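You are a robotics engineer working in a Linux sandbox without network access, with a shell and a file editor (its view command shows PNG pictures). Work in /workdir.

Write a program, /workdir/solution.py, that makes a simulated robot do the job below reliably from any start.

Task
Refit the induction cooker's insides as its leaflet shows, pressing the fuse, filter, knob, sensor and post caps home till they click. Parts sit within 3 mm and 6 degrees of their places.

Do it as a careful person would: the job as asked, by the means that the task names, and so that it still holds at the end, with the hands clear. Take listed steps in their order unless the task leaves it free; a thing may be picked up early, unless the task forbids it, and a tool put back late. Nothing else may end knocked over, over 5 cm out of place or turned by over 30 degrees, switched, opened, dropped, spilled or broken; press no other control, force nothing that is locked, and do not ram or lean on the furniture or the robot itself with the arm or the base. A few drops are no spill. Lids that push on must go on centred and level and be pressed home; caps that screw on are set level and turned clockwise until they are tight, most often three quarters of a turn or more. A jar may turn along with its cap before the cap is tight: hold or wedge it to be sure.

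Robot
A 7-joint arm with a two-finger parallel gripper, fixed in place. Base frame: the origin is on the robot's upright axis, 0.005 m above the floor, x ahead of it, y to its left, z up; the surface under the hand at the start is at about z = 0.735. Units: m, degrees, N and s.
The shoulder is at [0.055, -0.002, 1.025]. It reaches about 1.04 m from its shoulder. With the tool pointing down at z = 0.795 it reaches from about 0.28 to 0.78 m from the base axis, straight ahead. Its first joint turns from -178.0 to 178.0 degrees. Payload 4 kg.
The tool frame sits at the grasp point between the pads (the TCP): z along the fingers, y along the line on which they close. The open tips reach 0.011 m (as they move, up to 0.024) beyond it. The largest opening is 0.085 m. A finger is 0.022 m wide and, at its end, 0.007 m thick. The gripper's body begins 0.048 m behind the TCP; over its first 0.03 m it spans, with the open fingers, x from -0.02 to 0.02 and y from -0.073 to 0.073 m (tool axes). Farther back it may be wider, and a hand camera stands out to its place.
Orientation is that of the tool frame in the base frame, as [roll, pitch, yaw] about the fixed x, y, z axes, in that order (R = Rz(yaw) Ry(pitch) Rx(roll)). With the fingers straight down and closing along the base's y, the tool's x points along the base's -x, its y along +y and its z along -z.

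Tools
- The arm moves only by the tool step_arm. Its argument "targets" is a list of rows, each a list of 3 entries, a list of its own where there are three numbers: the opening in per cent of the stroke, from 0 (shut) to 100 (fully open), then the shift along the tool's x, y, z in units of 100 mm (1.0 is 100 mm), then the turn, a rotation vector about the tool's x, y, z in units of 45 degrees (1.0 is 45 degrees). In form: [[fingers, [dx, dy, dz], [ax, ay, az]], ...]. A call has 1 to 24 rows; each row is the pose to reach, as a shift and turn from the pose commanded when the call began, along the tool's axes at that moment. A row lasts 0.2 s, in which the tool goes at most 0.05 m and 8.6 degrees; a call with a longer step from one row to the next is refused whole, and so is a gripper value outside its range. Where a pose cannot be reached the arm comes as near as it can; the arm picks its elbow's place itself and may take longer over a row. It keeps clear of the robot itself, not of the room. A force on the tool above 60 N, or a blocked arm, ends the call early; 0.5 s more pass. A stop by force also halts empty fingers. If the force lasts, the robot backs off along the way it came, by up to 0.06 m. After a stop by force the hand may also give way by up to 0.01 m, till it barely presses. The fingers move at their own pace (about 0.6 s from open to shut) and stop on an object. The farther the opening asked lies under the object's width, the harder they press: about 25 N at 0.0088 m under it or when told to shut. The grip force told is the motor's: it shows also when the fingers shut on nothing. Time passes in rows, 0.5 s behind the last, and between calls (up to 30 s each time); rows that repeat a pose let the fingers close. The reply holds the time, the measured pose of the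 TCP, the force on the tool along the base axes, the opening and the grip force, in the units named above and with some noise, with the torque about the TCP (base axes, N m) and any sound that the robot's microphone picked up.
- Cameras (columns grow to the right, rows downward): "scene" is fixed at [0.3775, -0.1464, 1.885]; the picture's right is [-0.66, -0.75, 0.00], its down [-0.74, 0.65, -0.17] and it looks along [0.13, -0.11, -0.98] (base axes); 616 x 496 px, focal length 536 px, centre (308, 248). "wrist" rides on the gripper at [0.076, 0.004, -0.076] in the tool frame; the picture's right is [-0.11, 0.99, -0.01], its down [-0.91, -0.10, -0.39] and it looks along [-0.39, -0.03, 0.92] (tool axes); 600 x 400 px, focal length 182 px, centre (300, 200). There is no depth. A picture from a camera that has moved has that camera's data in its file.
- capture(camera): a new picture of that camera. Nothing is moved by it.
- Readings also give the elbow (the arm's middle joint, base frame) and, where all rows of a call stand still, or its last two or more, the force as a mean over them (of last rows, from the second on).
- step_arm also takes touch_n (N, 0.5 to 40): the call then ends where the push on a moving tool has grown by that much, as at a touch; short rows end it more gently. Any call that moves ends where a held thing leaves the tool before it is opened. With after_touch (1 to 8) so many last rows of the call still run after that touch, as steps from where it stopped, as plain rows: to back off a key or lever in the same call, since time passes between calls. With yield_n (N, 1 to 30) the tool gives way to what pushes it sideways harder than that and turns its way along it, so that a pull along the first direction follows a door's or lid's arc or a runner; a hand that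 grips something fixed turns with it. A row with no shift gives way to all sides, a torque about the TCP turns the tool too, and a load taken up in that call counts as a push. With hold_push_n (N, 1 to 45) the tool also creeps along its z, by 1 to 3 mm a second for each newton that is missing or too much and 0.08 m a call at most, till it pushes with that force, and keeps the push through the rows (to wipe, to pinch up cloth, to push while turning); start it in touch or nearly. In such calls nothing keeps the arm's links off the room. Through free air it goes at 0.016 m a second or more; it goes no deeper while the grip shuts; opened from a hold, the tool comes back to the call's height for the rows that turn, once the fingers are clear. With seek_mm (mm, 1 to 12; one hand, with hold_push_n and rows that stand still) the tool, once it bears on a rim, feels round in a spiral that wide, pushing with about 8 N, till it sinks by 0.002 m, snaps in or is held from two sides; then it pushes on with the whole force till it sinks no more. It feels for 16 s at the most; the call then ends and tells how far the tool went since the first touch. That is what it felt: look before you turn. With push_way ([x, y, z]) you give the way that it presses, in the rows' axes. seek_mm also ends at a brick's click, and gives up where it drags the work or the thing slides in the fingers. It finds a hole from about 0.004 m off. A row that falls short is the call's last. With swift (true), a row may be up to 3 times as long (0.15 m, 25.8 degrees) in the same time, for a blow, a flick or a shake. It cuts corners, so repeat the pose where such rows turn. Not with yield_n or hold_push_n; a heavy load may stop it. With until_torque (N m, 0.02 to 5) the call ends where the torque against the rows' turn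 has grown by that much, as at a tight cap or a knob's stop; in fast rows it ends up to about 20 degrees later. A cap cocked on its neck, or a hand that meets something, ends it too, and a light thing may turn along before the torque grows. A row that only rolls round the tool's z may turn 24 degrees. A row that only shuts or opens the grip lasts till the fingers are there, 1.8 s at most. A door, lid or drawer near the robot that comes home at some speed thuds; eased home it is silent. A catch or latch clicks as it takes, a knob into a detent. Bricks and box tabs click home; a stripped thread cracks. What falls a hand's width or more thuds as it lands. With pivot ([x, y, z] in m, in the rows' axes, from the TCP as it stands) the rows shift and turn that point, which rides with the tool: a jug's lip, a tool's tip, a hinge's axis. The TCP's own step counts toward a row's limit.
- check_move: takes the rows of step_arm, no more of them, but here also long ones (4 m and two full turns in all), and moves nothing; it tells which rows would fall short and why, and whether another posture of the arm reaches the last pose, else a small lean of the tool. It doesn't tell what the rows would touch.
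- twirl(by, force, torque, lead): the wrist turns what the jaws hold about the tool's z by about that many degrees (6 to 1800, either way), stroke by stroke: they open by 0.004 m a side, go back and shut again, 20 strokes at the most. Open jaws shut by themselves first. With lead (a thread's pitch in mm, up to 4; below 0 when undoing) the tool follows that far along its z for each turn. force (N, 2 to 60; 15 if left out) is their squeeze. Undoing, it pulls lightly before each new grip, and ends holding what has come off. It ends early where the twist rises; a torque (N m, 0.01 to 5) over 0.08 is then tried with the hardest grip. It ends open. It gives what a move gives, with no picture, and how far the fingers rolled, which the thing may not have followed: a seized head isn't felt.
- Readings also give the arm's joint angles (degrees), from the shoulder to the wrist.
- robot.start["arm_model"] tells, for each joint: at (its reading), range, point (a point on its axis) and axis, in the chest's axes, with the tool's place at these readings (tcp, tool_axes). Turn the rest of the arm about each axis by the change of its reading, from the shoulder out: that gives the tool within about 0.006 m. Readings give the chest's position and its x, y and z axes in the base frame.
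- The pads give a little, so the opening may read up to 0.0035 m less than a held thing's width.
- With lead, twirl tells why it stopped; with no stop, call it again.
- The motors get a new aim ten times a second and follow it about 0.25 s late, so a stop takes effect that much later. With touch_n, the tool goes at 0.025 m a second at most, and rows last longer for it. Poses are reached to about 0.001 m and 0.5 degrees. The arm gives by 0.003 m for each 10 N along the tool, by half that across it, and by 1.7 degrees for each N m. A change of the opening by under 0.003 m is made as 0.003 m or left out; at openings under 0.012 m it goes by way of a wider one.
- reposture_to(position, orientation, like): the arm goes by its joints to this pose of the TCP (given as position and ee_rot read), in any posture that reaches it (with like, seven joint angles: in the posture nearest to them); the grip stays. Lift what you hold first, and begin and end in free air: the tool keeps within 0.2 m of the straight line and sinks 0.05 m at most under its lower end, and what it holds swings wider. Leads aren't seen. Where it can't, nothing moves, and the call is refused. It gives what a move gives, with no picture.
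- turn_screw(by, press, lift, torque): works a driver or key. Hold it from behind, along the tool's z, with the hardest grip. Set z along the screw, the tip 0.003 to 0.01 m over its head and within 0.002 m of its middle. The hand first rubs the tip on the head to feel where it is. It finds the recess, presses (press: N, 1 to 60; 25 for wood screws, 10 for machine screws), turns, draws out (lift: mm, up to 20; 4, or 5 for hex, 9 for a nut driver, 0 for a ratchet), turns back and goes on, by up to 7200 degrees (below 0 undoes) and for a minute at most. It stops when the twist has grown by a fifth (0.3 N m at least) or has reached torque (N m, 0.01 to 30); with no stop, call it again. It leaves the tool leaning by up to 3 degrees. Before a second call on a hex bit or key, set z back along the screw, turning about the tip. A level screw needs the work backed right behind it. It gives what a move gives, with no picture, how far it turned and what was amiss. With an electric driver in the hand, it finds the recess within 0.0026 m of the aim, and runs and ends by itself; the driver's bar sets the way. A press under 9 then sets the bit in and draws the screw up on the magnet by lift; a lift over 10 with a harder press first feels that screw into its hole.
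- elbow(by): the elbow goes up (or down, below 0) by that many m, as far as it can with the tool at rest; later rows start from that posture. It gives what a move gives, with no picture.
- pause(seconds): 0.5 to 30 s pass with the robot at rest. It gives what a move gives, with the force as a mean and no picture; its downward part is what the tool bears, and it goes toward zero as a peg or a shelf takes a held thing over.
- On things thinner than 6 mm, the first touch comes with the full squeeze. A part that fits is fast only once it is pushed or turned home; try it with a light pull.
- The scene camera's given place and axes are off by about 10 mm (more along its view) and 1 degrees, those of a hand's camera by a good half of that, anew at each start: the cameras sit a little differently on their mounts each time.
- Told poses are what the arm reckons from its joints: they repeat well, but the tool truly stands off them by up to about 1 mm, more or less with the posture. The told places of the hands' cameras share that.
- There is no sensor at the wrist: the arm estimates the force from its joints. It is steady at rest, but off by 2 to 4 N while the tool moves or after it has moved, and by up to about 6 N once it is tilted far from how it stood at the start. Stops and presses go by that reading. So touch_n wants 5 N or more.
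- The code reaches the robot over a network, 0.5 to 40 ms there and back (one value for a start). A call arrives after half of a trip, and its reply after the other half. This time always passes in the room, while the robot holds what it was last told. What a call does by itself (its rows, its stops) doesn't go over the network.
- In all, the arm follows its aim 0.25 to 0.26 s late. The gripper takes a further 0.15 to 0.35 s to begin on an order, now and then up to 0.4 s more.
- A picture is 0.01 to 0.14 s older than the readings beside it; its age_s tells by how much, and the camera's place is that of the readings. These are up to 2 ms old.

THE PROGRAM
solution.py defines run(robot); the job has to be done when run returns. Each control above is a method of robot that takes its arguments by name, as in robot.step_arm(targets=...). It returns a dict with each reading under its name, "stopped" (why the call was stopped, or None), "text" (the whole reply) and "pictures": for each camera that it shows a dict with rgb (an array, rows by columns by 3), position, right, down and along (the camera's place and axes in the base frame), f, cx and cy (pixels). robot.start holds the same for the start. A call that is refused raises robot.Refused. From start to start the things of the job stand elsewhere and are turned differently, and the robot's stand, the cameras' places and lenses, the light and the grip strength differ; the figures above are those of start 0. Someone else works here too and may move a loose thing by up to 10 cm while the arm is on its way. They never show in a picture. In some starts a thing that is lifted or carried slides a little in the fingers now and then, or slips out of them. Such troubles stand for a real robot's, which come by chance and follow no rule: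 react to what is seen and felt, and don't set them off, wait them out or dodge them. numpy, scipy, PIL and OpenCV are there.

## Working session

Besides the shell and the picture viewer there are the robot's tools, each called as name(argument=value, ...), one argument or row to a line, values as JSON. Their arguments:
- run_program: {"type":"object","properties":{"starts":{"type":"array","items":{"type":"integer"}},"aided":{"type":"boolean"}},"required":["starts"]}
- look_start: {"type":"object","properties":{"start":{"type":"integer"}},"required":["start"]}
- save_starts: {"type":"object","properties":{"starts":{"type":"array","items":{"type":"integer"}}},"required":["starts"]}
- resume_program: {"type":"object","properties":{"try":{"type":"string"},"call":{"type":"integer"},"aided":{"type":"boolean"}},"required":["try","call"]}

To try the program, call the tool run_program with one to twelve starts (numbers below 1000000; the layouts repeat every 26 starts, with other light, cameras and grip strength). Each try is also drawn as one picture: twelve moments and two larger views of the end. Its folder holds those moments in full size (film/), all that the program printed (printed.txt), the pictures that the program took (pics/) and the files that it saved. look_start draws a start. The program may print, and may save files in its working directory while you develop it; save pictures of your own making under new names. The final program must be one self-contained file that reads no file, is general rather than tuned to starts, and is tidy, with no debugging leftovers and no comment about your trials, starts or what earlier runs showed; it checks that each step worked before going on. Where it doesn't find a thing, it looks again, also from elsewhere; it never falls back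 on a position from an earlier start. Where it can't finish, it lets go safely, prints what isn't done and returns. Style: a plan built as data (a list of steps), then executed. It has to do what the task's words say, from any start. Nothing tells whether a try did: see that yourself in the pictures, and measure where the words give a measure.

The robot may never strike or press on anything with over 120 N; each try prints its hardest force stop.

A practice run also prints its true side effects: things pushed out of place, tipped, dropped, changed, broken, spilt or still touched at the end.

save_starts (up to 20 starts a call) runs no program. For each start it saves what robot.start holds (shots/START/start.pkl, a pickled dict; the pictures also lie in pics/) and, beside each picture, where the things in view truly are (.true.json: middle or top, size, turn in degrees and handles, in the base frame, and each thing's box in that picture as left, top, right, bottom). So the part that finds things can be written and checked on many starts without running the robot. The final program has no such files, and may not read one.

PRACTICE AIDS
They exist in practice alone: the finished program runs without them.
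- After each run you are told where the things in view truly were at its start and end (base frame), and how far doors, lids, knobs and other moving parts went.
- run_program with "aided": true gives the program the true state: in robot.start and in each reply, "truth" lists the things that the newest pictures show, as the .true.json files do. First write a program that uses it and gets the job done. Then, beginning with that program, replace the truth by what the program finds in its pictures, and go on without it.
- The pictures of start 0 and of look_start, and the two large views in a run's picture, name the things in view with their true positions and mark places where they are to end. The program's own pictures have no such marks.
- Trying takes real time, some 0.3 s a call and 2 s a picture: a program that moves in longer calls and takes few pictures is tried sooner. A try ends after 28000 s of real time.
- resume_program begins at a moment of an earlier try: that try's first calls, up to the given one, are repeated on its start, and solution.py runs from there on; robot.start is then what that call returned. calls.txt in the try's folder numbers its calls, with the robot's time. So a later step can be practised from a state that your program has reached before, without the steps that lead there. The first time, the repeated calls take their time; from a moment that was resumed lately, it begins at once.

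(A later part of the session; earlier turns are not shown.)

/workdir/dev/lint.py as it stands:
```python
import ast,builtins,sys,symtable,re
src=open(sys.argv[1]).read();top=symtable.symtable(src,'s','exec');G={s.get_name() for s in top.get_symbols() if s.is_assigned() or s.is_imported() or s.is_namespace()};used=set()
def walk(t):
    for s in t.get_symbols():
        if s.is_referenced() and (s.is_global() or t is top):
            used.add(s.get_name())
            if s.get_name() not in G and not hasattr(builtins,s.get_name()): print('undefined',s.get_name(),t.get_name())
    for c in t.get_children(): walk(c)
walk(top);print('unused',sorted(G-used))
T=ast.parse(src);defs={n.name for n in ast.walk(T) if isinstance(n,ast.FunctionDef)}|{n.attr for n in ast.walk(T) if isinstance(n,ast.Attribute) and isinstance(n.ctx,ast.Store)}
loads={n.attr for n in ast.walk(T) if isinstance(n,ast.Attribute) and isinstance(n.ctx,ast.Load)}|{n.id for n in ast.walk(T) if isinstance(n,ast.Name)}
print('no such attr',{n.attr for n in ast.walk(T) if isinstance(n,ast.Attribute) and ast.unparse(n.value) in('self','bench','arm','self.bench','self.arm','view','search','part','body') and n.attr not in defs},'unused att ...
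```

resume_program(
  try="023_start26",
  call=143,
  aided=true,
)

```text
start 26: the program ran to its end; ended at 327 s after 54 calls; force stops 0; side effects: wc fuse is still touched; picture: runs/028_start26/film.png
truly, at the start (base frame, m): cooker chassis middle [0.476, -0.34, 0.768], turned -131.0 degrees; power board middle [0.776, -0.272, 0.75], turned -131.0 degrees; heat sink middle [0.624, -0.158, 0.749], turned 41.0 degrees; cooling fan middle [0.71, -0.165, 0.745], turned 71.0 degrees; display board middle [0.559, -0.072, 0.746], turned -129.0 degrees; induction coil middle [0.387, -0.653, 0.745], turned 39.0 degrees; blue sleeve middle [0.304, -0.433, 0.75], turned 13.0 degrees; blue sleeve middle [0.264, -0.387, 0.75], turned -106.0 degrees; blue sleeve middle [0.251, -0.553, 0.75], turned 167.0 degrees; ceramic fuse middle [0.786, -0.06, 0.749], turned -100.0 degrees; mains filter middle [0.682, -0.093, 0.748], turned 33.0 degrees; red dial knob middle [0.191, -0.557, 0.743], turned -71.0 degrees; heat sensor middle [0.729, 0.078, 0.745], turned 133.0 degrees; green post cap middle [0.314, -0.793, 0.743], turned -67.0 degrees; green post cap middle [0.242, -0.612, 0.743], turned 168.0 degrees; green post cap middle [0.273, -0.511, 0.743], turned 155.0 degrees
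truly, at the end (base frame, m): cooker chassis middle [0.477, -0.34, 0.768], turned -131.0 degrees; power board middle [0.548, -0.402, 0.765], turned -131.0 degrees; heat sink middle [0.597, -0.372, 0.767], turned -131.0 degrees; cooling fan middle [0.711, -0.165, 0.745], turned 71.0 degrees; display board middle [0.559, -0.072, 0.746], turned -129.0 degrees; induction coil middle [0.387, -0.653, 0.745], turned 39.0 degrees; blue sleeve middle [0.304, -0.433, 0.75], turned 13.0 degrees; blue sleeve middle [0.264, -0.387, 0.75], turned -106.0 degrees; blue sleeve middle [0.251, -0.553, 0.75], turned 167.0 degrees; ceramic fuse middle [0.785, -0.061, 0.75], turned -101.0 degrees; mains filter middle [0.682, -0.093, 0.748], turned 33.0 degrees; red dial knob middle [0.191, -0.557, 0.743], turned -71.0 degrees; heat sensor middle [0.729, 0.078, 0.745], turned 133.0 degrees; green post cap middle [0.314, -0.793, 0.743], turned -67.0 degrees; green post cap middle [0.242, -0.612, 0.743], turned 168.0 degrees; green post cap middle [0.273, -0.511, 0.743], turned 155.0 degrees
0 [-1.59 -0.49 21.08] 0.0
-0.6 [ 0.58 -0.51 21.82] 0.0
-0.9 [ 0.35 -0.39 21.03] 0.0
-1.2 [-0.48 -0.28 21.96] 0.0
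-1.5 [-0.53 -0.4  22.12] 1.0
-1.8 [-0.91 -0.51 22.3 ] 1.0
```

```bash
cd /workdir && ls && wc -l src/*.py && cat dev/build.sh dev/final.sh && ls runs | tail -20
```

```text
dev
pics
runs
shots
solution.py
src
start0
v
  171 src/a_geom.py
  200 src/b_models.py
  235 src/c_view.py
  288 src/d_find.py
  135 src/e_arm.py
  739 src/f_job.py
 1768 total
cd /workdir; cat src/*.py dev/hooks.py > solution.py; python3 dev/lint.py solution.py
cd /workdir; cat src/*.py | grep -v '^ *note(' > solution.py; python3 dev/lint.py solution.py; awk 'length>120{print FILENAME": "FNR": long"}' solution.py
019_start22
020_start25
020_start32
020_start43
020_start44
020_start45
020_start46
020_start47
020_start48
021_start47
022_start47
023_start26
023_start27
023_start45
023_start47
024_start26
025_start26
026_start26
027_start26
028_start26
```

```bash
cd /workdir && cat src/a_geom.py src/b_models.py
```

```text
"""Refit the insides of an induction cooker in the order of its leaflet.

Every part has a solid model that is fitted to the edges in the cameras' pictures: on the table, in the
fingers and in its seat.  The job is the list PLAN, which run() works through step by step.
Lengths are in mm, angles in degrees and forces in N; poses are 4x4 matrices.
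"""
from collections import namedtuple
from contextlib import suppress
from copy import copy
from functools import lru_cache, partial
from itertools import chain

import cv2
import numpy as np
from numpy.linalg import inv, norm
from scipy.interpolate import NearestNDInterpolator
from scipy.spatial import Delaunay
from scipy.spatial.distance import cdist
from scipy.spatial.transform import Rotation


class Trouble(Exception):
    """A step did not go as planned."""


# ---------------------------------------------------------------- poses

UP = np.array([0, 0, 1.0])


def pose(shift=(0, 0, 0), turn=(0, 0, 0)):
    """A pose from a shift and a rotation vector."""
    T = np.eye(4)
    T[:3, :3] = cv2.Rodrigues(np.radians(np.array(turn, float)))[0]
    T[:3, 3] = shift
    return T


def at(x=0, y=0, z=0, yaw=0):
    return pose((x, y, z), (0, 0, yaw))


def turned(x=0, y=0, z=0):
    return pose(turn=(x, y, z))


def turn_of(T):
    return Rotation.from_matrix(T[:3, :3]).as_rotvec(degrees=True)


def apply(T, points):
    return np.asarray(points) @ T[:3, :3].T + T[:3, 3]


def shifted(T, by):
    return pose(by) @ T


def unit(v):
    return v / np.maximum(norm(v, axis=-1, keepdims=True), 1e-9)


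def heading(v):
    return np.degrees(np.arctan2(v[1], v[0]))


def angle(u, v):
    return np.degrees(np.arccos(np.clip(np.dot(u, v), -1, 1)))


def wrap(a, period=360):
    return (a + period / 2) % period - period / 2


def project(P, points):
    """Pixels of points under a 3x4 projection; what lies behind the camera lands far outside."""
    q = apply(P, points)
    return q[..., :2] / np.maximum(q[..., 2:], 1e-3)


# ---------------------------------------------------------------- solid models

Solid = namedtuple("Solid", "bottom top colour")


def prism(outline, z0, z1, colour, top=None):
    """A convex solid over a counter-clockwise outline; with no height, it is a mark on a face."""
    rings = [np.c_[ring, np.full(len(outline), float(z))]
             for ring, z in ((outline, z0), (outline if top is None else top, z1))]
    return Solid(*rings, colour)


def arc(x, y, r, first=0, last=345, n=24):
    a = np.radians(np.linspace(first, last, n))
    return np.c_[x + r * np.cos(a), y + r * np.sin(a)]


def box(x, y, length, width, z0, z1, colour, corner=0):
    signs = ((1, 1), (-1, 1), (-1, -1), (1, -1))
    outline = [arc(x + sx * (length / 2 - corner), y + sy * (width / 2 - corner), corner,
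                   90 * k, 90 * k + 90, 4 if corner else 1) for k, (sx, sy) in enumerate(signs)]
    return prism(np.vstack(outline), z0, z1, colour)


def rod(x, y, r, z0, z1, colour, top_r=None, n=24):
    rings = [arc(x, y, radius * (1 + 3.3 / n ** 2), 0, 360 - 360 / n, n) for radius in (r, top_r or r)]
    return prism(rings[0], z0, z1, colour, rings[1])


def moved(T, *solids):
    return [Solid(apply(T, s.bottom), apply(T, s.top), s.colour) for s in solids]


class Shape:
    """A union of convex solids, with points sampled along its edges."""

    def __init__(self, solids, spacing=1.0):
        self.solids, self.spacing = solids, spacing
        self.planes, edges = [], []
        for bottom, top, _ in solids:
            up = unit(np.cross(bottom, np.roll(bottom, -1, 0)).sum(0))
            is_mark = np.allclose(bottom, top)
            top = top + up * 0.02 * is_mark
            sides = unit(np.cross(np.roll(bottom, -1, 0) - bottom, top - bottom))
            self.planes.append(np.c_[np.vstack([sides, up, -up]),
                                     np.r_[(sides * bottom).sum(1), up @ top[0], -up @ bottom[0]]])
            for k in range(len(bottom)):
                edges.append((top[k - 1], top[k], up, up if is_mark else sides[k - 1]))
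                if not is_mark:
                    edges += [(bottom[k - 1], bottom[k], -up, sides[k - 1]), (bottom[k], top[k], sides[k - 1], sides[k])]
        self.edges = np.array(edges)
        lengths = norm(self.edges[:, 1] - self.edges[:, 0], axis=1)
        along = np.interp(np.arange(spacing / 2, lengths.sum(), spacing), np.r_[0, lengths.cumsum()],
                          np.arange(len(lengths) + 1))
        self.along = along
        first, last, self.face_a, self.face_b = self.edges[np.minimum(along.astype(int), len(edges) - 1)].swapaxes(0, 1)
        self.points = first + (last - first) * (along % 1)[:, None]
        self.tangents = unit(last - first)
        self.creased = abs((self.face_a * self.face_b).sum(1) - 0.9) > 0.09999
        self.rank = np.arange(len(along)) * 0.618034 % 1
        self.sparse = self.points[::max(1, round(2 / spacing))]
        corners = [np.vstack(s[:2]) for s in solids]
        self.boxes = np.array([(c.min(0), c.max(0)) for c in corners])
        self.centres = np.array([c.mean(0) for c in corners])
        self.radii = np.array([norm(c - c.mean(0), axis=1).max() for c in corners])
        self.corners = np.vstack(corners)
        self.low, self.high = self.corners.min(0), self.corners.max(0)
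        self.middle = (self.low + self.high) / 2

    def cast(self, eye, rays):
        """The first hit of each ray eye + t * ray: its t, the solid's number (-1: none) and the face's normal."""
        depth, solid, normal = np.full(len(rays), np.inf), np.full(len(rays), -1), np.zeros((len(rays), 3))
        to_centre = self.centres - eye
        near = (to_centre @ unit(rays).T) ** 2 > ((to_centre ** 2).sum(1) - self.radii ** 2)[:, None]
        for k in np.flatnonzero(near.any(1)):
            index, planes = np.flatnonzero(near[k]), self.planes[k]
            slope = rays[index] @ planes[:, :3].T + 1e-12
            t = (planes[:, 3] - planes[:, :3] @ eye) / slope
            entries = np.where(slope < 0, t, 0)
            enter = entries.max(1)
            hit = (enter > 0) & (enter < np.where(slope > 0, t, np.inf).min(1)) & (enter < depth[index])
            index = index[hit]
            depth[index], solid[index], normal[index] = enter[hit], k, planes[entries[hit].argmax(1), :3]
        return depth, solid, normal

    def gap(self, points, limit):
        """How far the nearest of the points stays from the shape (below 0: inside), up to limit."""
        points = points[((points > self.low - limit) & (points < self.high + limit)).all(1)]
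        near = ((points > self.boxes[:, :1] - limit) & (points < self.boxes[:, 1:] + limit)).all(2)
        return min([limit] + [(points[inside] @ planes[:, :3].T - planes[:, 3]).max(1).min()
                              for planes, inside in zip(self.planes, near) if inside.any()])


# ---------------------------------------------------------------- the cooker's parts, at nominal size

COLOURS = dict(table=(146, 129, 99), black=(48, 45, 41), slate=(68, 65, 59), white=(212, 204, 186), green=(52, 90, 52),
               lime=(58, 142, 72), navy=(58, 76, 110), blue=(72, 108, 150), red=(175, 54, 48), yellow=(190, 158, 36),
               copper=(110, 50, 18), brass=(150, 115, 36), wood=(135, 94, 56), metal=(160, 155, 141), hole=(36, 33, 30),
               grey=(100, 98, 90))
POSTS = ((-88, 33), (88, 33), (0, -81))
COIL_Y = 9
FIN_PITCH = 6.89
FUSE_HEIGHT = 13.2
BOTH = (-1, 1)


def pin(x, y, r, z0, z1, taper):
    return [rod(x, y, r, z0, z1 - taper, "metal", n=16), rod(x, y, r, z1 - taper, z1, "metal", 0.6 * r, n=16)]


def eyelet(x, y):
    return [rod(x, y, 4.75, 2, 2, "white"), rod(x, y, 3, 2.02, 2.02, "hole")]


def underside(r, colour):
    return moved(turned(x=180), rod(0, 0, r, 0, 0, colour))


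def chassis_shape():
    solids = [box(0, 0, 240, 280, 4, 8, "slate"), box(0, 138.6, 240, 2.8, 8, 29.7, "slate"),
              box(0, -138.6, 234.4, 2.8, 8, 16.7, "slate"), box(0, 0, 160, 200, 0, 4, "slate")]
    solids += [rod(x, y, 5.4, 8, 14, "slate", n=16) for x in (-85, 0, 85) for y in (58, 118)]
    solids += [box(x, -117, 3.6, 23.6, 8, 13.8, "slate") for x in (-35, 45)]
    for k in BOTH:
        solids += [box(118.6 * k, -1.4, 2.8, 277.2, 8, 23.7, "slate"), rod(68 * k, -117, 5.4, 8, 14, "slate", n=16),
                   box(55 + 24.45 * k, -35, 2.1, 28.8, 8, 17, "white"), box(55, -35 + 15.45 * k, 51, 2.1, 8, 17, "white")]
        solids += pin(85 * k, 58, 2.5, 14, 23, 2) + pin(68 * k, -117, 2.5, 14, 23, 2)
        solids += pin(-55 + 22.5 * k, -35 + 22.5 * k, 2, 8, 22, 1.5)
    for x, y in POSTS:
        solids += [rod(x, y, 6.9, 8, 18, "slate", n=16)] + pin(x, y, 3.5, 18, 60, 3)
    return Shape(solids)


def power_board_shape():
    solids = [box(0, 0, 190, 80, 0, 2, "green"), box(12, 18, 29.6, 17.6, 2, 27.3, "black"),
              box(12, -16, 29.6, 17.6, 2, 27.3, "black"), rod(62, 19, 13.6, 2, 16.4, "copper"),
              box(-48, -21, 11.8, 9.8, 2, 12.6, "yellow"), box(-71, -20.2, 17.7, 7.6, 2, 5.3, "black"),
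              rod(-28, -22, 3, 2, 13.6, "metal", n=16), rod(85.8, 25.7, 4.6, 2, 16.6, "metal", n=16),
              rod(85.6, 7.5, 3.3, 2, 13.8, "metal", n=16)]
    for k in BOTH:
        solids += eyelet(85 * k, -30) + pin(-50 + 33 * k, 16, 1.9, 2, 13.6, 1.5)
        solids += [box(58 + 14 * k, -16, 5.8, 10.4, 2, 6.4, "brass"), box(58 + 21.1 * k, -16, 2.6, 7, 2, 11, "brass")]
        solids += [box(58 + 14 * k, -16 + 6.5 * j, 5.8, 2.6, 2, 13, "brass") for j in BOTH]
    return Shape(solids)


def display_board_shape():
    solids = [box(0, 0, 150, 30, 0, 2, "navy"), box(-8, 0, 41.7, 17.6, 2, 15.9, "metal"),
              box(-8, 0, 41.6, 17.5, 15.9, 15.9, "black"), box(45, 0, 11.6, 11.6, 2, 8, "metal"),
              rod(45, 0, 2.9, 8, 17, "metal", n=16), rod(45, 0, 2.9, 17, 19, "metal", 2, n=16)]
    for k in BOTH:
        solids += eyelet(68 * k, 0) + [box(-47.5 + 6.5 * k, 0, 5.5, 5.5, 2, 5, "metal")]
    return Shape(solids)


def coil_shape():
    solids = [rod(0, 0, 74.9, 0, 4.7, "black", n=48), rod(0, 0, 70, 4.7, 8, "copper", n=48),
              rod(0, 0, 22.5, 8, 8, "black"), rod(0, 0, 15.9, 4.7, 17.6, "black"), rod(0, 0, 6.2, 17.6, 17.6, "hole")]
    for x, y in POSTS:
        r = np.hypot(x, y - COIL_Y)
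        ear = prism(np.vstack([arc(r, 0, 10, -90, 90, 9), [(72, 10), (72, -10)]]), 0, 4.7, "black")
        solids += moved(at(yaw=heading((x, y - COIL_Y))), ear, rod(r, 0, 4.1, 4.7, 4.7, "hole"))
    for a in range(30, 360, 60):
        solids += moved(at(yaw=a), box(45, 0, 58, 2.8, 8, 8.6, "black"))
    return Shape(solids)


def heat_sink_shape():
    return Shape([box(0, 0, 77.7, 35.9, 0, 3.9, "metal", 2)] + [rod(33 * k, 0, 2.5, 3.9, 3.9, "hole") for k in BOTH]
                 + [box(FIN_PITCH * (k - 3.5), 0, 1.5, 35.8, 3.9, 24.9, "metal") for k in range(8)])


def fan_shape():
    return Shape([box(0, 0, 55.8, 55.8, 0, 17.8, "black", 3.9), rod(0, 0, 24.9, 17.8, 17.8, "hole"),
                  rod(0, 0, 9, 17.82, 17.82, "red")]
                 + [rod(22.5 * k, 22.5 * j, 2.5, 17.8, 17.8, "hole") for k in BOTH for j in BOTH], 0.7)


def fuse_shape():
    return Shape(moved(turned(y=90), rod(0, 0, 4.8, -10, 10, "white"), rod(0, 0, 4.8, 10, 18.8, "metal"),
                       rod(0, 0, 4.8, -18.8, -10, "metal")), 0.5)


def cradle_shape():
    return Shape([box(0, 0, 50, 36, 0, 3.8, "wood")]
                 + [box(15 * k, 7 * j, 5.8, 2.7, 3.8, 13, "wood") for k in BOTH for j in BOTH])


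def sensor_shape():
    return Shape([rod(0, 0, 5.3, 0, 8.2, "metal"), rod(0, 0, 11, 8.2, 15.5, "white"),
                  rod(0, 0, 11, 15.5, 18, "white", 10.1), rod(0, 0, 6, 18, 18, "metal"), *underside(5.3, "white")], 0.5)


def filter_shape():
    return Shape([box(0, 0, 43.6, 25.7, 0, 23.8, "yellow")], 0.7)


def knob_shape():
    return Shape([rod(0, 0, 12.8, 0, 14.8, "red"), *underside(3.4, "hole")], 0.5)


def sleeve_shape():
    return Shape([rod(0, 0, 7.9, 0, 27.8, "blue"), rod(0, 0, 4, 27.8, 27.8, "hole")], 0.5)


def cap_shape():
    return Shape([rod(0, 0, 8.3, 0, 14.8, "lime"), *underside(4, "hole")], 0.5)


def leaflet_shape():
    rhombus = np.array([(-35, -12), (11, -27), (35, 12), (-10, 27)])
    card = [box(0, 150, 400, 290, -3, 0, "white"), box(113.5, 49, 56, 64, 0, 0, "black"),
            prism(1.3 * rhombus + (-38, 52), 0, 0, "black"), prism(rhombus + (-154, 213), 0, 0, "black")]
    card += [prism(rhombus + spot, 0, 0, "grey")
             for spot in ((-154, 45), (-154, 130), (0, 130), (77, 130), (-77, 213), (154, 213))]
    card += [box(*spot, 72, 58, 0, 0, "grey") for spot in ((-77, 130), (154, 130), (0, 213), (77, 213))]
    return Shape(moved(turned(x=59), *card), 2)


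def fingertip(opening):
    """How far the fingers reach beyond the TCP."""
    return np.sqrt(57.5 ** 2 - (opening / 2 - 5.7) ** 2) - 33.3


def plate(outline, half_width):
    """A piece of the gripper with this outline in the tool's y and z."""
    return moved(turned(y=90) @ at(yaw=90), prism(np.array(outline), -half_width, half_width, "black"))


def link(a, b, half_width, r=6):
    way = heading(b - a)
    return plate(np.vstack([arc(*b, r, way - 90, way + 90, 5), arc(*a, r, way + 90, way + 270, 5)]), half_width)


@lru_cache(100)
def hand_shape(opening):
    y, z = opening / 2, fingertip(opening)
    swing = heading((y - 5.7, z + 33.3)) - 57.3
    root, inner, outer, drive = np.array([(13, -77.9), (y + 7.9, z - 44.5), (y + 25.8, z - 50.6), (30.6, -83.9)])
    knuckle = arc(*drive, 32.1, swing, swing, 1)[0]
    finger = (plate([(y, z), (y, z - 37.2), (y + 6.6, z - 37.2), (y + 6.6, z)], 11)
              + plate([(y + 6, z - 6.9), (y + 6, z - 40), (y + 13.4, z - 40), (y + 13.1, z - 6.9)], 7.5)
              + link(inner, outer, 7.5) + link(inner, root, 12.2) + link(root + 0.66 * (inner - root), root, 17)
              + link(outer, knuckle, 12) + link(drive, knuckle, 10, 8))
    palm = [box(0, 0, 60, 76, -90, -63, "black", 16), rod(0, 0, 42, -150, -90, "black", n=12),
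            rod(0, 0, 50, -350, -150, "black", n=12)]
    cameras = [box(80, 0, 56, 56, -110, -52, "black"), box(55, 0, 60, 100, -200, -110, "black")]
    return Shape(finger + moved(at(yaw=180), *finger) + palm + cameras)


# ---------------------------------------------------------------- the job

# A grip: its middle, the lowest height for the fingertips, the direction they close in and the width they hold.
Grip = namedtuple("Grip", "x y z yaw width")
# A kind of part looks the same after a turn by its period; round parts are tried at every ROUND degrees.
# Its doubt is how much better than others it has to match a picture: it may have look-alikes, or the table's colour.
Kind = namedtuple("Kind", "name shape period grips weight doubt", defaults=[1, 0])
ROUND = 15

CHASSIS = Kind("chassis", chassis_shape(), 360, ())
LEAFLET = Kind("leaflet", leaflet_shape(), 360, ())
CRADLE = Kind("fuse rest", cradle_shape(), 180, ())
LOADED_CRADLE = Kind("fuse on its rest", Shape(CRADLE.shape.solids + moved(at(z=FUSE_HEIGHT), *fuse_shape().solids)), 180, ())
POWER_BOARD = Kind("power board", power_board_shape(), 360,
                   (Grip(12, 1, 7, 90, 52), Grip(12, 18, 8, 0, 30), Grip(12, -16, 14, 0, 30)), 3)
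HEAT_SINK = Kind("heat sink", heat_sink_shape(), 180, (Grip(0, 0, 13, 90, 36), Grip(0, 0, 14.5, 0, 50)), doubt=-0.2)
FUSE = Kind("fuse", fuse_shape(), 180, (Grip(0, 0, -3.3, 90, 9.6),))
FILTER = Kind("filter", filter_shape(), 180, (Grip(0, 0, 12, 90, 26), Grip(0, 0, 12, 0, 44)))
FAN = Kind("fan", fan_shape(), 90, (Grip(0, 0, 5, 90, 56),))
DISPLAY = Kind("display board", display_board_shape(), 360, (Grip(-5, 0, 4.5, 90, 18), Grip(-8, 0, 6.5, 0, 42)))
KNOB = Kind("knob", knob_shape(), ROUND, (Grip(0, 0, 3, 90, 25.6),))
SLEEVE = Kind("sleeve", sleeve_shape(), ROUND, (Grip(0, 0, 12, 90, 16),))
COIL = Kind("coil", coil_shape(), 360, tuple(Grip(0, 0, 9.8, yaw, 32) for yaw in range(0, 180, ROUND)), 8)
SENSOR = Kind("heat sensor", sensor_shape(), ROUND, (Grip(0, 0, 9.7, 90, 22),), doubt=0.1)
CAP = Kind("post cap", cap_shape(), ROUND, (Grip(0, 0, 3, 90, 16.6),))

# A step: the part, what it goes on, its seat there, the height above the seat at which they meet, and whether it clicks.
Step = namedtuple("Step", "kind host seat entry clicks")
PLAN = [
    Step(POWER_BOARD, CHASSIS, at(0, 88, 14), 9, False),
    Step(HEAT_SINK, POWER_BOARD, at(-50, 16, 2), 12, False),
    Step(FUSE, POWER_BOARD, at(58, -16, 11.2), 7, True),
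    Step(FILTER, CHASSIS, at(55, -35, 8), 9, True),
    Step(FAN, CHASSIS, at(-55, -35, 8), 14, False),
    Step(DISPLAY, CHASSIS, at(0, -117, 14), 9, False),
    Step(KNOB, DISPLAY, at(45, 0, 9.1), 10, True),
    *[Step(SLEEVE, CHASSIS, at(x, y, 18), 42, False) for x, y in POSTS],
    Step(COIL, CHASSIS, at(0, COIL_Y, 46), 14, False),
    Step(SENSOR, COIL, at(0, 0, 9.6), 8, True),
    *[Step(CAP, CHASSIS, at(x, y, 51), 9, True) for x, y in POSTS],
]
```

```bash
cd /workdir && cat src/c_view.py src/e_arm.py
```

```text
# ---------------------------------------------------------------- pictures and edge fitting

def tone(rgb):
    """Log brightness (halved), red over green and blue over yellow; shade changes only the first."""
    r, g, b = np.moveaxis(np.log(np.maximum(np.float32(rgb), 0) + 12), -1, 0)
    return np.stack([(r + g + b) / 6, r - g, b - (r + g) / 2], -1)


TONES = tone(list(COLOURS.values()))
VAGUE = np.isin(list(COLOURS), ("metal", "hole"))
SIDE_SHADE = 0.27
EDGE_NOISE = 0.5
ASKEW = (5, 5, 5, 15, 15, 15)


class Camera:
    """What is learnt about a camera: the shift and turn that correct its told place, and how it shows colours."""

    def __init__(self):
        self.lens, self.tones = np.zeros(6), TONES.copy()


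def sample(image, pixels, how=cv2.INTER_LINEAR):
    return cv2.remap(image, pixels.astype(np.float32), None, how)


class Body:
    """A thing of some kind at a pose."""

    def __init__(self, kind, where, scale=1.0):
        self.kind, self.shape, self.pose, self.scale = kind, kind.shape, where, scale

    @property
    def frame(self):
        return self.pose * [self.scale, self.scale, self.scale, 1]

    @property
    def middle(self):
        return apply(self.frame, self.shape.middle)

    @property
    def corners(self):
        return apply(self.frame, self.shape.corners)

    @property
    def radius(self):
        return norm(self.shape.high - self.shape.low) * self.scale / 2

    @property
    def foot(self):
        return np.r_[self.middle[:2], self.corners[:, 2].min()]

    @property
    def is_upright(self):
        return self.pose[2, 2] > 0.9

    @property
    def period(self):
        """The turn about the upright after which it looks the same."""
        return self.kind.period if abs(self.pose[2, 2]) > 0.9 else 360

    @property
    def is_level(self):
        return abs(self.pose[2, :3]).max() > 0.99999

    @property
    def play(self):
        """The spread of its pose: on a level surface it can only shift and turn."""
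        return (10, 10, 0.03, 0.01, 0.01, 0.01 if self.period == ROUND else 10) if self.is_level else ASKEW

    def posed(self, where):
        return Body(self.kind, where, self.scale)

    def cast(self, eye, rays):
        back = inv(self.frame)
        depth, solid, normal = self.shape.cast(apply(back, eye), rays @ back[:3, :3].T)
        colours = np.array([list(COLOURS).index(s.colour) for s in self.shape.solids])
        return depth, colours[solid], normal @ self.pose[:3, :3].T

    def gap(self, other, limit):
        """The room between two bodies (below 0: they overlap), up to limit."""
        apart = cdist(*(apply(b.frame, b.shape.centres) for b in (self, other)))
        if (apart > np.add.outer(self.shape.radii * self.scale, other.shape.radii * other.scale) + limit).all():
            return limit
        return min(a.shape.gap(apply(inv(a.frame) @ b.frame, b.shape.sparse), limit / a.scale) * a.scale
                   for a, b in ((self, other), (other, self)))

    def is_near(self, other, distance):
        return self.gap(other, distance + 1) < distance

    def overlaps(self, other):
        core = Body(self.kind, self.pose @ pose(self.shape.middle * self.scale / 2), self.scale / 2)
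        return core.gap(other, 0) < -0.4


def hand(tool, opening):
    return Body(Kind("hand", hand_shape(round(opening, 1)), 360, ()), tool)


class View:
    """A picture, with the hand as it stood if that is in it."""

    def __init__(self, picture, camera, gripper=None):
        self.rgb, self.lens, self.tones, self.hand = np.float32(picture["rgb"]), camera.lens, camera.tones, gripper
        self.told = pose(np.array(picture["position"]) * 1000)
        self.told[:3, :3] = Rotation.from_matrix(np.array([picture[k] for k in ("right", "down", "along")]).T).as_matrix()
        self.optics = np.array([picture["f"], picture["cx"] - 0.5, picture["cy"] - 0.5])

    def camera(self, lens=None):
        lens = self.lens if lens is None else lens
        f, cx, cy = self.optics
        return np.array([[f, 0, cx, 0], [0, f, cy, 0], [0, 0, 1, 0]]) @ inv(self.told @ pose(lens[:3], lens[3:6]))

    @property
    def eye(self):
        return apply(self.told, self.lens[:3])

    def rays(self, pixels, lens=None):
        return np.c_[pixels, np.ones(len(pixels))] @ inv(self.camera(lens)[:, :3]).T

    def shows(self, pixels, margin=4):
        return ((pixels > margin) & (pixels < np.array(self.rgb.shape[1::-1]) - 1 - margin)).all(-1)

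    def trace(self, pixels, bodies):
        """What the pixels would show of the bodies: depth, body's number, colour's number and normal."""
        rays, n = self.rays(pixels), len(pixels)
        depth, owner, colour, normal = np.full(n, 1e5), np.full(n, -1), np.zeros(n, int), np.zeros((n, 3))
        for k, body in enumerate(bodies):
            t, paint, face = body.cast(self.eye, rays)
            first = t < depth
            depth[first], owner[first], colour[first], normal[first] = t[first], k, paint[first], face[first]
        return depth, owner, colour, normal


class Outline:
    """The points on a body's edges that a view should show, with the change of colour expected across them."""

    def __init__(self, body, view, others=(), pitch=1.5):
        shape, P = body.shape, view.camera() @ body.frame
        sight = apply(inv(body.frame), view.eye) - shape.points
        a, b = (sight * shape.face_a).sum(1) > 0, (sight * shape.face_b).sum(1) > 0
        index = np.flatnonzero((a != b) | (a & shape.creased))
        pixels = project(P, shape.points[index])
        step = project(P, shape.points[index] + shape.tangents[index] * shape.spacing) - pixels
        keep = view.shows(pixels) & (shape.rank[index] * pitch < norm(step, axis=1))
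        points, pixels, across = shape.points[index[keep]], pixels[keep], unit(step[keep])[:, ::-1] * [1, -1]
        bodies = [body, *others] + ([view.hand] if view.hand not in (None, body) else [])
        traced = view.trace(np.vstack([pixels + 0.2 * across, pixels - 0.2 * across]), bodies)
        depth, owner, colour, normal = (v.reshape(2, len(points), *v.shape[1:]) for v in traced)
        distance = apply(P, points)[:, 2]
        slack = 2.5 * distance / view.optics[0]
        differs = ((colour[0] != colour[1]) | ((normal[0] * normal[1]).sum(1) < 0.8)
                   | (abs(depth[0] - depth[1]) > 4 * slack))
        keep = differs & ((owner == 0) & (abs(depth - distance) < slack)).any(0) & (depth > distance - slack).all(0)
        self.view, self.points, self.across = view, points[keep], across[keep]
        self.contrast = np.subtract(*view.tones[colour[:, keep]])
        self.plain = (norm(self.contrast, axis=1) > 0.25) & ~VAGUE[colour[:, keep]].any(0)

    def match(self, P, window):
        """For each point, the likeliest edge within the window (pixels) and how much it is to be trusted."""
        pixels = project(P, self.points)
        if not len(pixels):
            return pixels, np.zeros(0)
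        steps = np.arange(-np.ceil(2 * window) - 3, np.ceil(2 * window) + 4) / 2
        line = pixels[:, None] + steps[:, None] * self.across[:, None]
        along = self.across[:, None, ::-1] * [0.5, -0.5]
        profile = sum(sample(self.view.rgb, line + k * along, cv2.INTER_CUBIC) for k in (-1, 1)) / 2
        light = np.maximum(profile, 0) ** 2 / (2 * np.maximum(profile.mean((1, 2), keepdims=True), 20))
        slope = norm(light[:, 2:] - light[:, :-2], axis=2)
        before, here, after = slope[:, :-2], slope[:, 1:-1], slope[:, 2:]
        tones = tone(profile)
        alike = (unit(tones[:, 4:] - tones[:, :-4]) * unit(self.contrast)[:, None]).sum(2)
        agrees = np.where(self.plain[:, None], np.clip(2 * alike - 0.4, 0, 1), min(1, 1.5 / window))
        strength = here ** 2 / (here ** 2 + (6 + 0.1 * profile[:, 2:-2].mean(2)) ** 2)
        trust = ((here >= before) & (here > after)) * strength * agrees
        best = np.arange(len(pixels)), (trust * np.sqrt(here) * np.exp(-(steps[2:-2] / window) ** 2)).argmax(1)
        bend = np.minimum(before[best] - 2 * here[best] + after[best], -1e-6)
        offset = steps[2:-2][best[1]] + np.clip((before[best] - after[best]) / bend / 4, -0.25, 0.25)
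        return pixels + offset[:, None] * self.across, trust[best] ** 2


def fit_edges(outlines, cameras, x, spread, windows):
    """Adjust x, expected within spread of 0, till the outlines lie on edges under the projections cameras(x).

    Returns x, its covariance and, for each outline, how well each of its points is borne out.
    """
    x, spread = np.array(x, float), np.array(spread, float)
    for window in windows:
        start = np.array(cameras(x))
        slopes = np.stack([(np.array(cameras(x + 1e-3 * e)) - start) / 1e-3 for e in np.eye(len(x))], -1)
        rows, misses, trusts = [], [], []
        for outline, P, slope in zip(outlines, start, slopes):
            found, trust = outline.match(P, window)
            points, pixels = np.c_[outline.points, np.ones(len(found))], project(P, outline.points)
            line = np.c_[outline.across, -(outline.across * pixels).sum(1)] / (points @ P[2])[:, None]
            rows.append((line[:, :, None] * points[:, None]).reshape(-1, 12) @ slope.reshape(12, -1))
            misses.append(((found - pixels) * outline.across).sum(1))
            trusts.append(trust)
        J, miss, trust, step = np.vstack(rows), np.hstack(misses), np.hstack(trusts), 0 * x
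        for _ in range(5):
            weight = trust / (1 + ((miss - J @ step) / (0.6 * window)) ** 2) ** 2 / EDGE_NOISE ** 2
            covariance = inv((J.T * weight) @ J + np.diag(spread ** -2))
            step = covariance @ (J.T @ (weight * miss) - x / spread ** 2)
        x += step
    return x, covariance, [np.sqrt(t) * np.exp(-((m - r @ step) / 0.7) ** 2) for r, m, t in zip(rows, misses, trusts)]


def share(support):
    return sum(s.sum() for s in support) / (sum(map(len, support)) + 3)


Fit = namedtuple("Fit", "move support")
# The stages of a fit, each with the windows (pixels) in which edges are sought.
NEAR = ((3, 2), (1.5, 1, 1))
FAR_OFF = ((7, 5, 4), *NEAR)


def fit(bodies, views, spread, others=(), axes=np.eye(4), stages=NEAR):
    """The move that brings the bodies, as one, onto their edges; spread is the error expected along and about the axes."""
    centre = shifted(axes, bodies[0].middle - axes[:3, 3])
    x = np.zeros(6)

    def move(x):
        return centre @ pose(x[:3], x[3:]) @ inv(centre)

    def cameras(x):
        return [P @ body.frame for P in [view.camera() @ move(x) for view in views] for body in bodies]

    for windows in stages:
        now = [body.posed(move(x) @ body.pose) for body in bodies]
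        outlines = [Outline(body, view, [b for b in (*now, *others) if b is not body]) for view in views for body in now]
        x, _, support = fit_edges(outlines, cameras, x, spread, windows)
    return Fit(move(x), share(support))


# ---------------------------------------------------------------- the arm

SHOULDER = np.array([60, 0, 1025])
WRIST = (0, 0, -309.5)
UPPER_ARM, FOREARM = 420.8, 314.3
REACH = 716
STRENGTH = 33
STROKE = 85
GIVE = np.array([0.15, 0.15, 0.3])


def polar(T):
    """A tool pose about the first joint: azimuth, radius, height, roll, and its lean sideways and inward."""
    azimuth = heading(T[:3, 3] - SHOULDER)
    local = at(yaw=-azimuth) @ T
    lean = unit(np.cross(-UP, local[:3, 2])) * angle(-UP, local[:3, 2])
    return np.array([azimuth, norm((T[:3, 3] - SHOULDER)[:2]), T[2, 3], heading((turned(*-lean) @ local)[:, 0]), *lean[:2]])


def from_polar(azimuth, radius, height, roll=0, sideways=0, inward=0):
    return at(*SHOULDER[:2], 0, azimuth) @ at(radius, 0, height) @ turned(sideways, inward) @ at(yaw=roll) @ turned(x=180)


def stretch(T):
    return norm(apply(T, WRIST) - SHOULDER)


def strain(T, weight):
    """The torque (N m) that the shoulder needs to hold the arm and a load at this tool pose."""
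    wrist, distance = apply(T, WRIST) - SHOULDER, stretch(T)
    bend = np.arccos(min(1, (UPPER_ARM ** 2 + distance ** 2 - FOREARM ** 2) / (2 * UPPER_ARM * distance)))
    elbow = UPPER_ARM * np.sin(np.arccos(wrist[2] / distance) - bend)
    return (19.4 * (elbow + norm(wrist[:2])) + (10 + weight) * (T[:3, 3] - SHOULDER)[:2] @ unit(wrist[:2])) / 1000


def raised(T, by):
    return shifted(T, by * UP)


def sweep(first, last, pace):
    """Poses from one polar pose to another, easing in and out, each within a row of the one before."""
    count = 2
    while True:
        poses = [from_polar(*(first + (last - first) * (1 - np.cos(t)) / 2)) for t in np.linspace(0, np.pi, count + 1)]
        steps = [inv(a) @ b for a, b in zip(poses, poses[1:])]
        excess = max(max(norm(s[:3, 3]) / pace, norm(turn_of(s)) / 7.8) for s in steps)
        if excess <= 1:
            return poses[1:]
        count = max(count + 1, int(count * excess))


class Arm:
    """The robot's controls, in terms of tool poses in the base frame."""

    def __init__(self, robot):
        self.robot = robot
        self.clicked = False
        self.read(robot.start)
        self.asked, self.unloaded = self.opening, self.force

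    def read(self, reply):
        self.pose = pose(np.array(reply["position"]) * 1000)
        self.pose[:3, :3] = Rotation.from_euler("xyz", reply["ee_rot"], degrees=True).as_matrix()
        self.opening = float(np.clip(reply["gripper_width"] * 1000, 0, STROKE))
        self.force, self.joints = np.array(reply["wrist_force"]), reply["joint angles"]
        self.stopped = reply.get("stopped")
        heard = str(reply.get("heard"))
        self.clicked = self.clicked + heard.count("snap") + heard.count("click") > heard.count("pop")

    @property
    def polar(self):
        here = polar(self.pose)
        here[3] = self.joints[6] + wrap(here[3] - self.joints[6])
        return here

    @property
    def is_twisted(self):
        return self.joints[5] < 0 or abs(self.joints[4]) > 90 or abs(self.joints[2]) > 70

    def follow(self, poses, **options):
        """Go through the poses, a row each; False if something stopped the arm."""
        for first in range(0, len(poses), 24):
            steps = [inv(self.pose) @ T for T in poses[first:first + 24]]
            rows = [[100 * self.asked / STROKE, (s[:3, 3] / 100).tolist(), (turn_of(s) / 45).tolist()] for s in steps]
            self.read(self.robot.step_arm(targets=rows, **options))
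            if self.stopped or norm((self.pose - poses[first:first + 24][-1])[:3, 3]) > 15:
                return False
        return True

    def line(self, goal, pace, rest=0, **options):
        """Go straight to the goal at so many mm a row, then rest for some rows."""
        step = inv(self.pose) @ goal
        count = int(max(norm(step[:3, 3]) / pace, norm(turn_of(step)) / 6)) + 1
        poses = [self.pose @ pose(step[:3, 3] * t, turn_of(step) * t) for t in np.arange(1, count + 1) / count]
        return self.follow(poses + [goal] * rest, **options)

    def lower(self, goal):
        """Go down past a pose till the hand or its load touches; gives the height left over that pose."""
        self.pause()
        self.unloaded = self.force
        self.line(raised(goal, -6.5), 1.2, touch_n=8)
        self.pause()
        height = self.pose[2, 3] - goal[2, 3]
        note('lowered', (self.pose - goal)[:3, 3], self.force[2] - self.unloaded[2])
        self.ease()
        return height

    def ease(self):
        """Take most of the push off what the hand bears on."""
        load = self.force - self.unloaded
        if load[2] > 4:
            self.line(shifted(self.pose, 0.8 * GIVE * load), 3)

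    def push(self, force, rub=0):
        """Push straight down, giving way to what pushes sideways and rubbing to and fro along the pads by so much."""
        aside = GIVE * (self.force - self.unloaded) * (1.3, 1.3, 0)
        way = at(yaw=heading(self.pose[:, 0]))[:3, 0]
        swings = np.r_[np.zeros(7), np.sin(np.linspace(0, 2 * np.pi, 16 if rub else 0))]
        self.follow([shifted(self.pose, aside + rub * swing * way) for swing in swings],
                    hold_push_n=force, push_way=(-UP @ self.pose[:3, :3]).tolist())

    def set_opening(self, opening):
        self.asked = float(np.clip(opening, 0, STROKE))
        self.follow([self.pose] * 2)

    def pause(self):
        self.read(self.robot.pause(seconds=0.5))

    def reposture(self, goal):
        """Go to a pose in free air with the elbow up."""
        angles = Rotation.from_matrix(goal[:3, :3]).as_euler("xyz", degrees=True)
        self.read(self.robot.reposture_to(position=(goal[:3, 3] / 1000).tolist(), orientation=angles.tolist(),
                                          like=[polar(goal)[0], 18, 0, 88, 0, 74, 0]))
```

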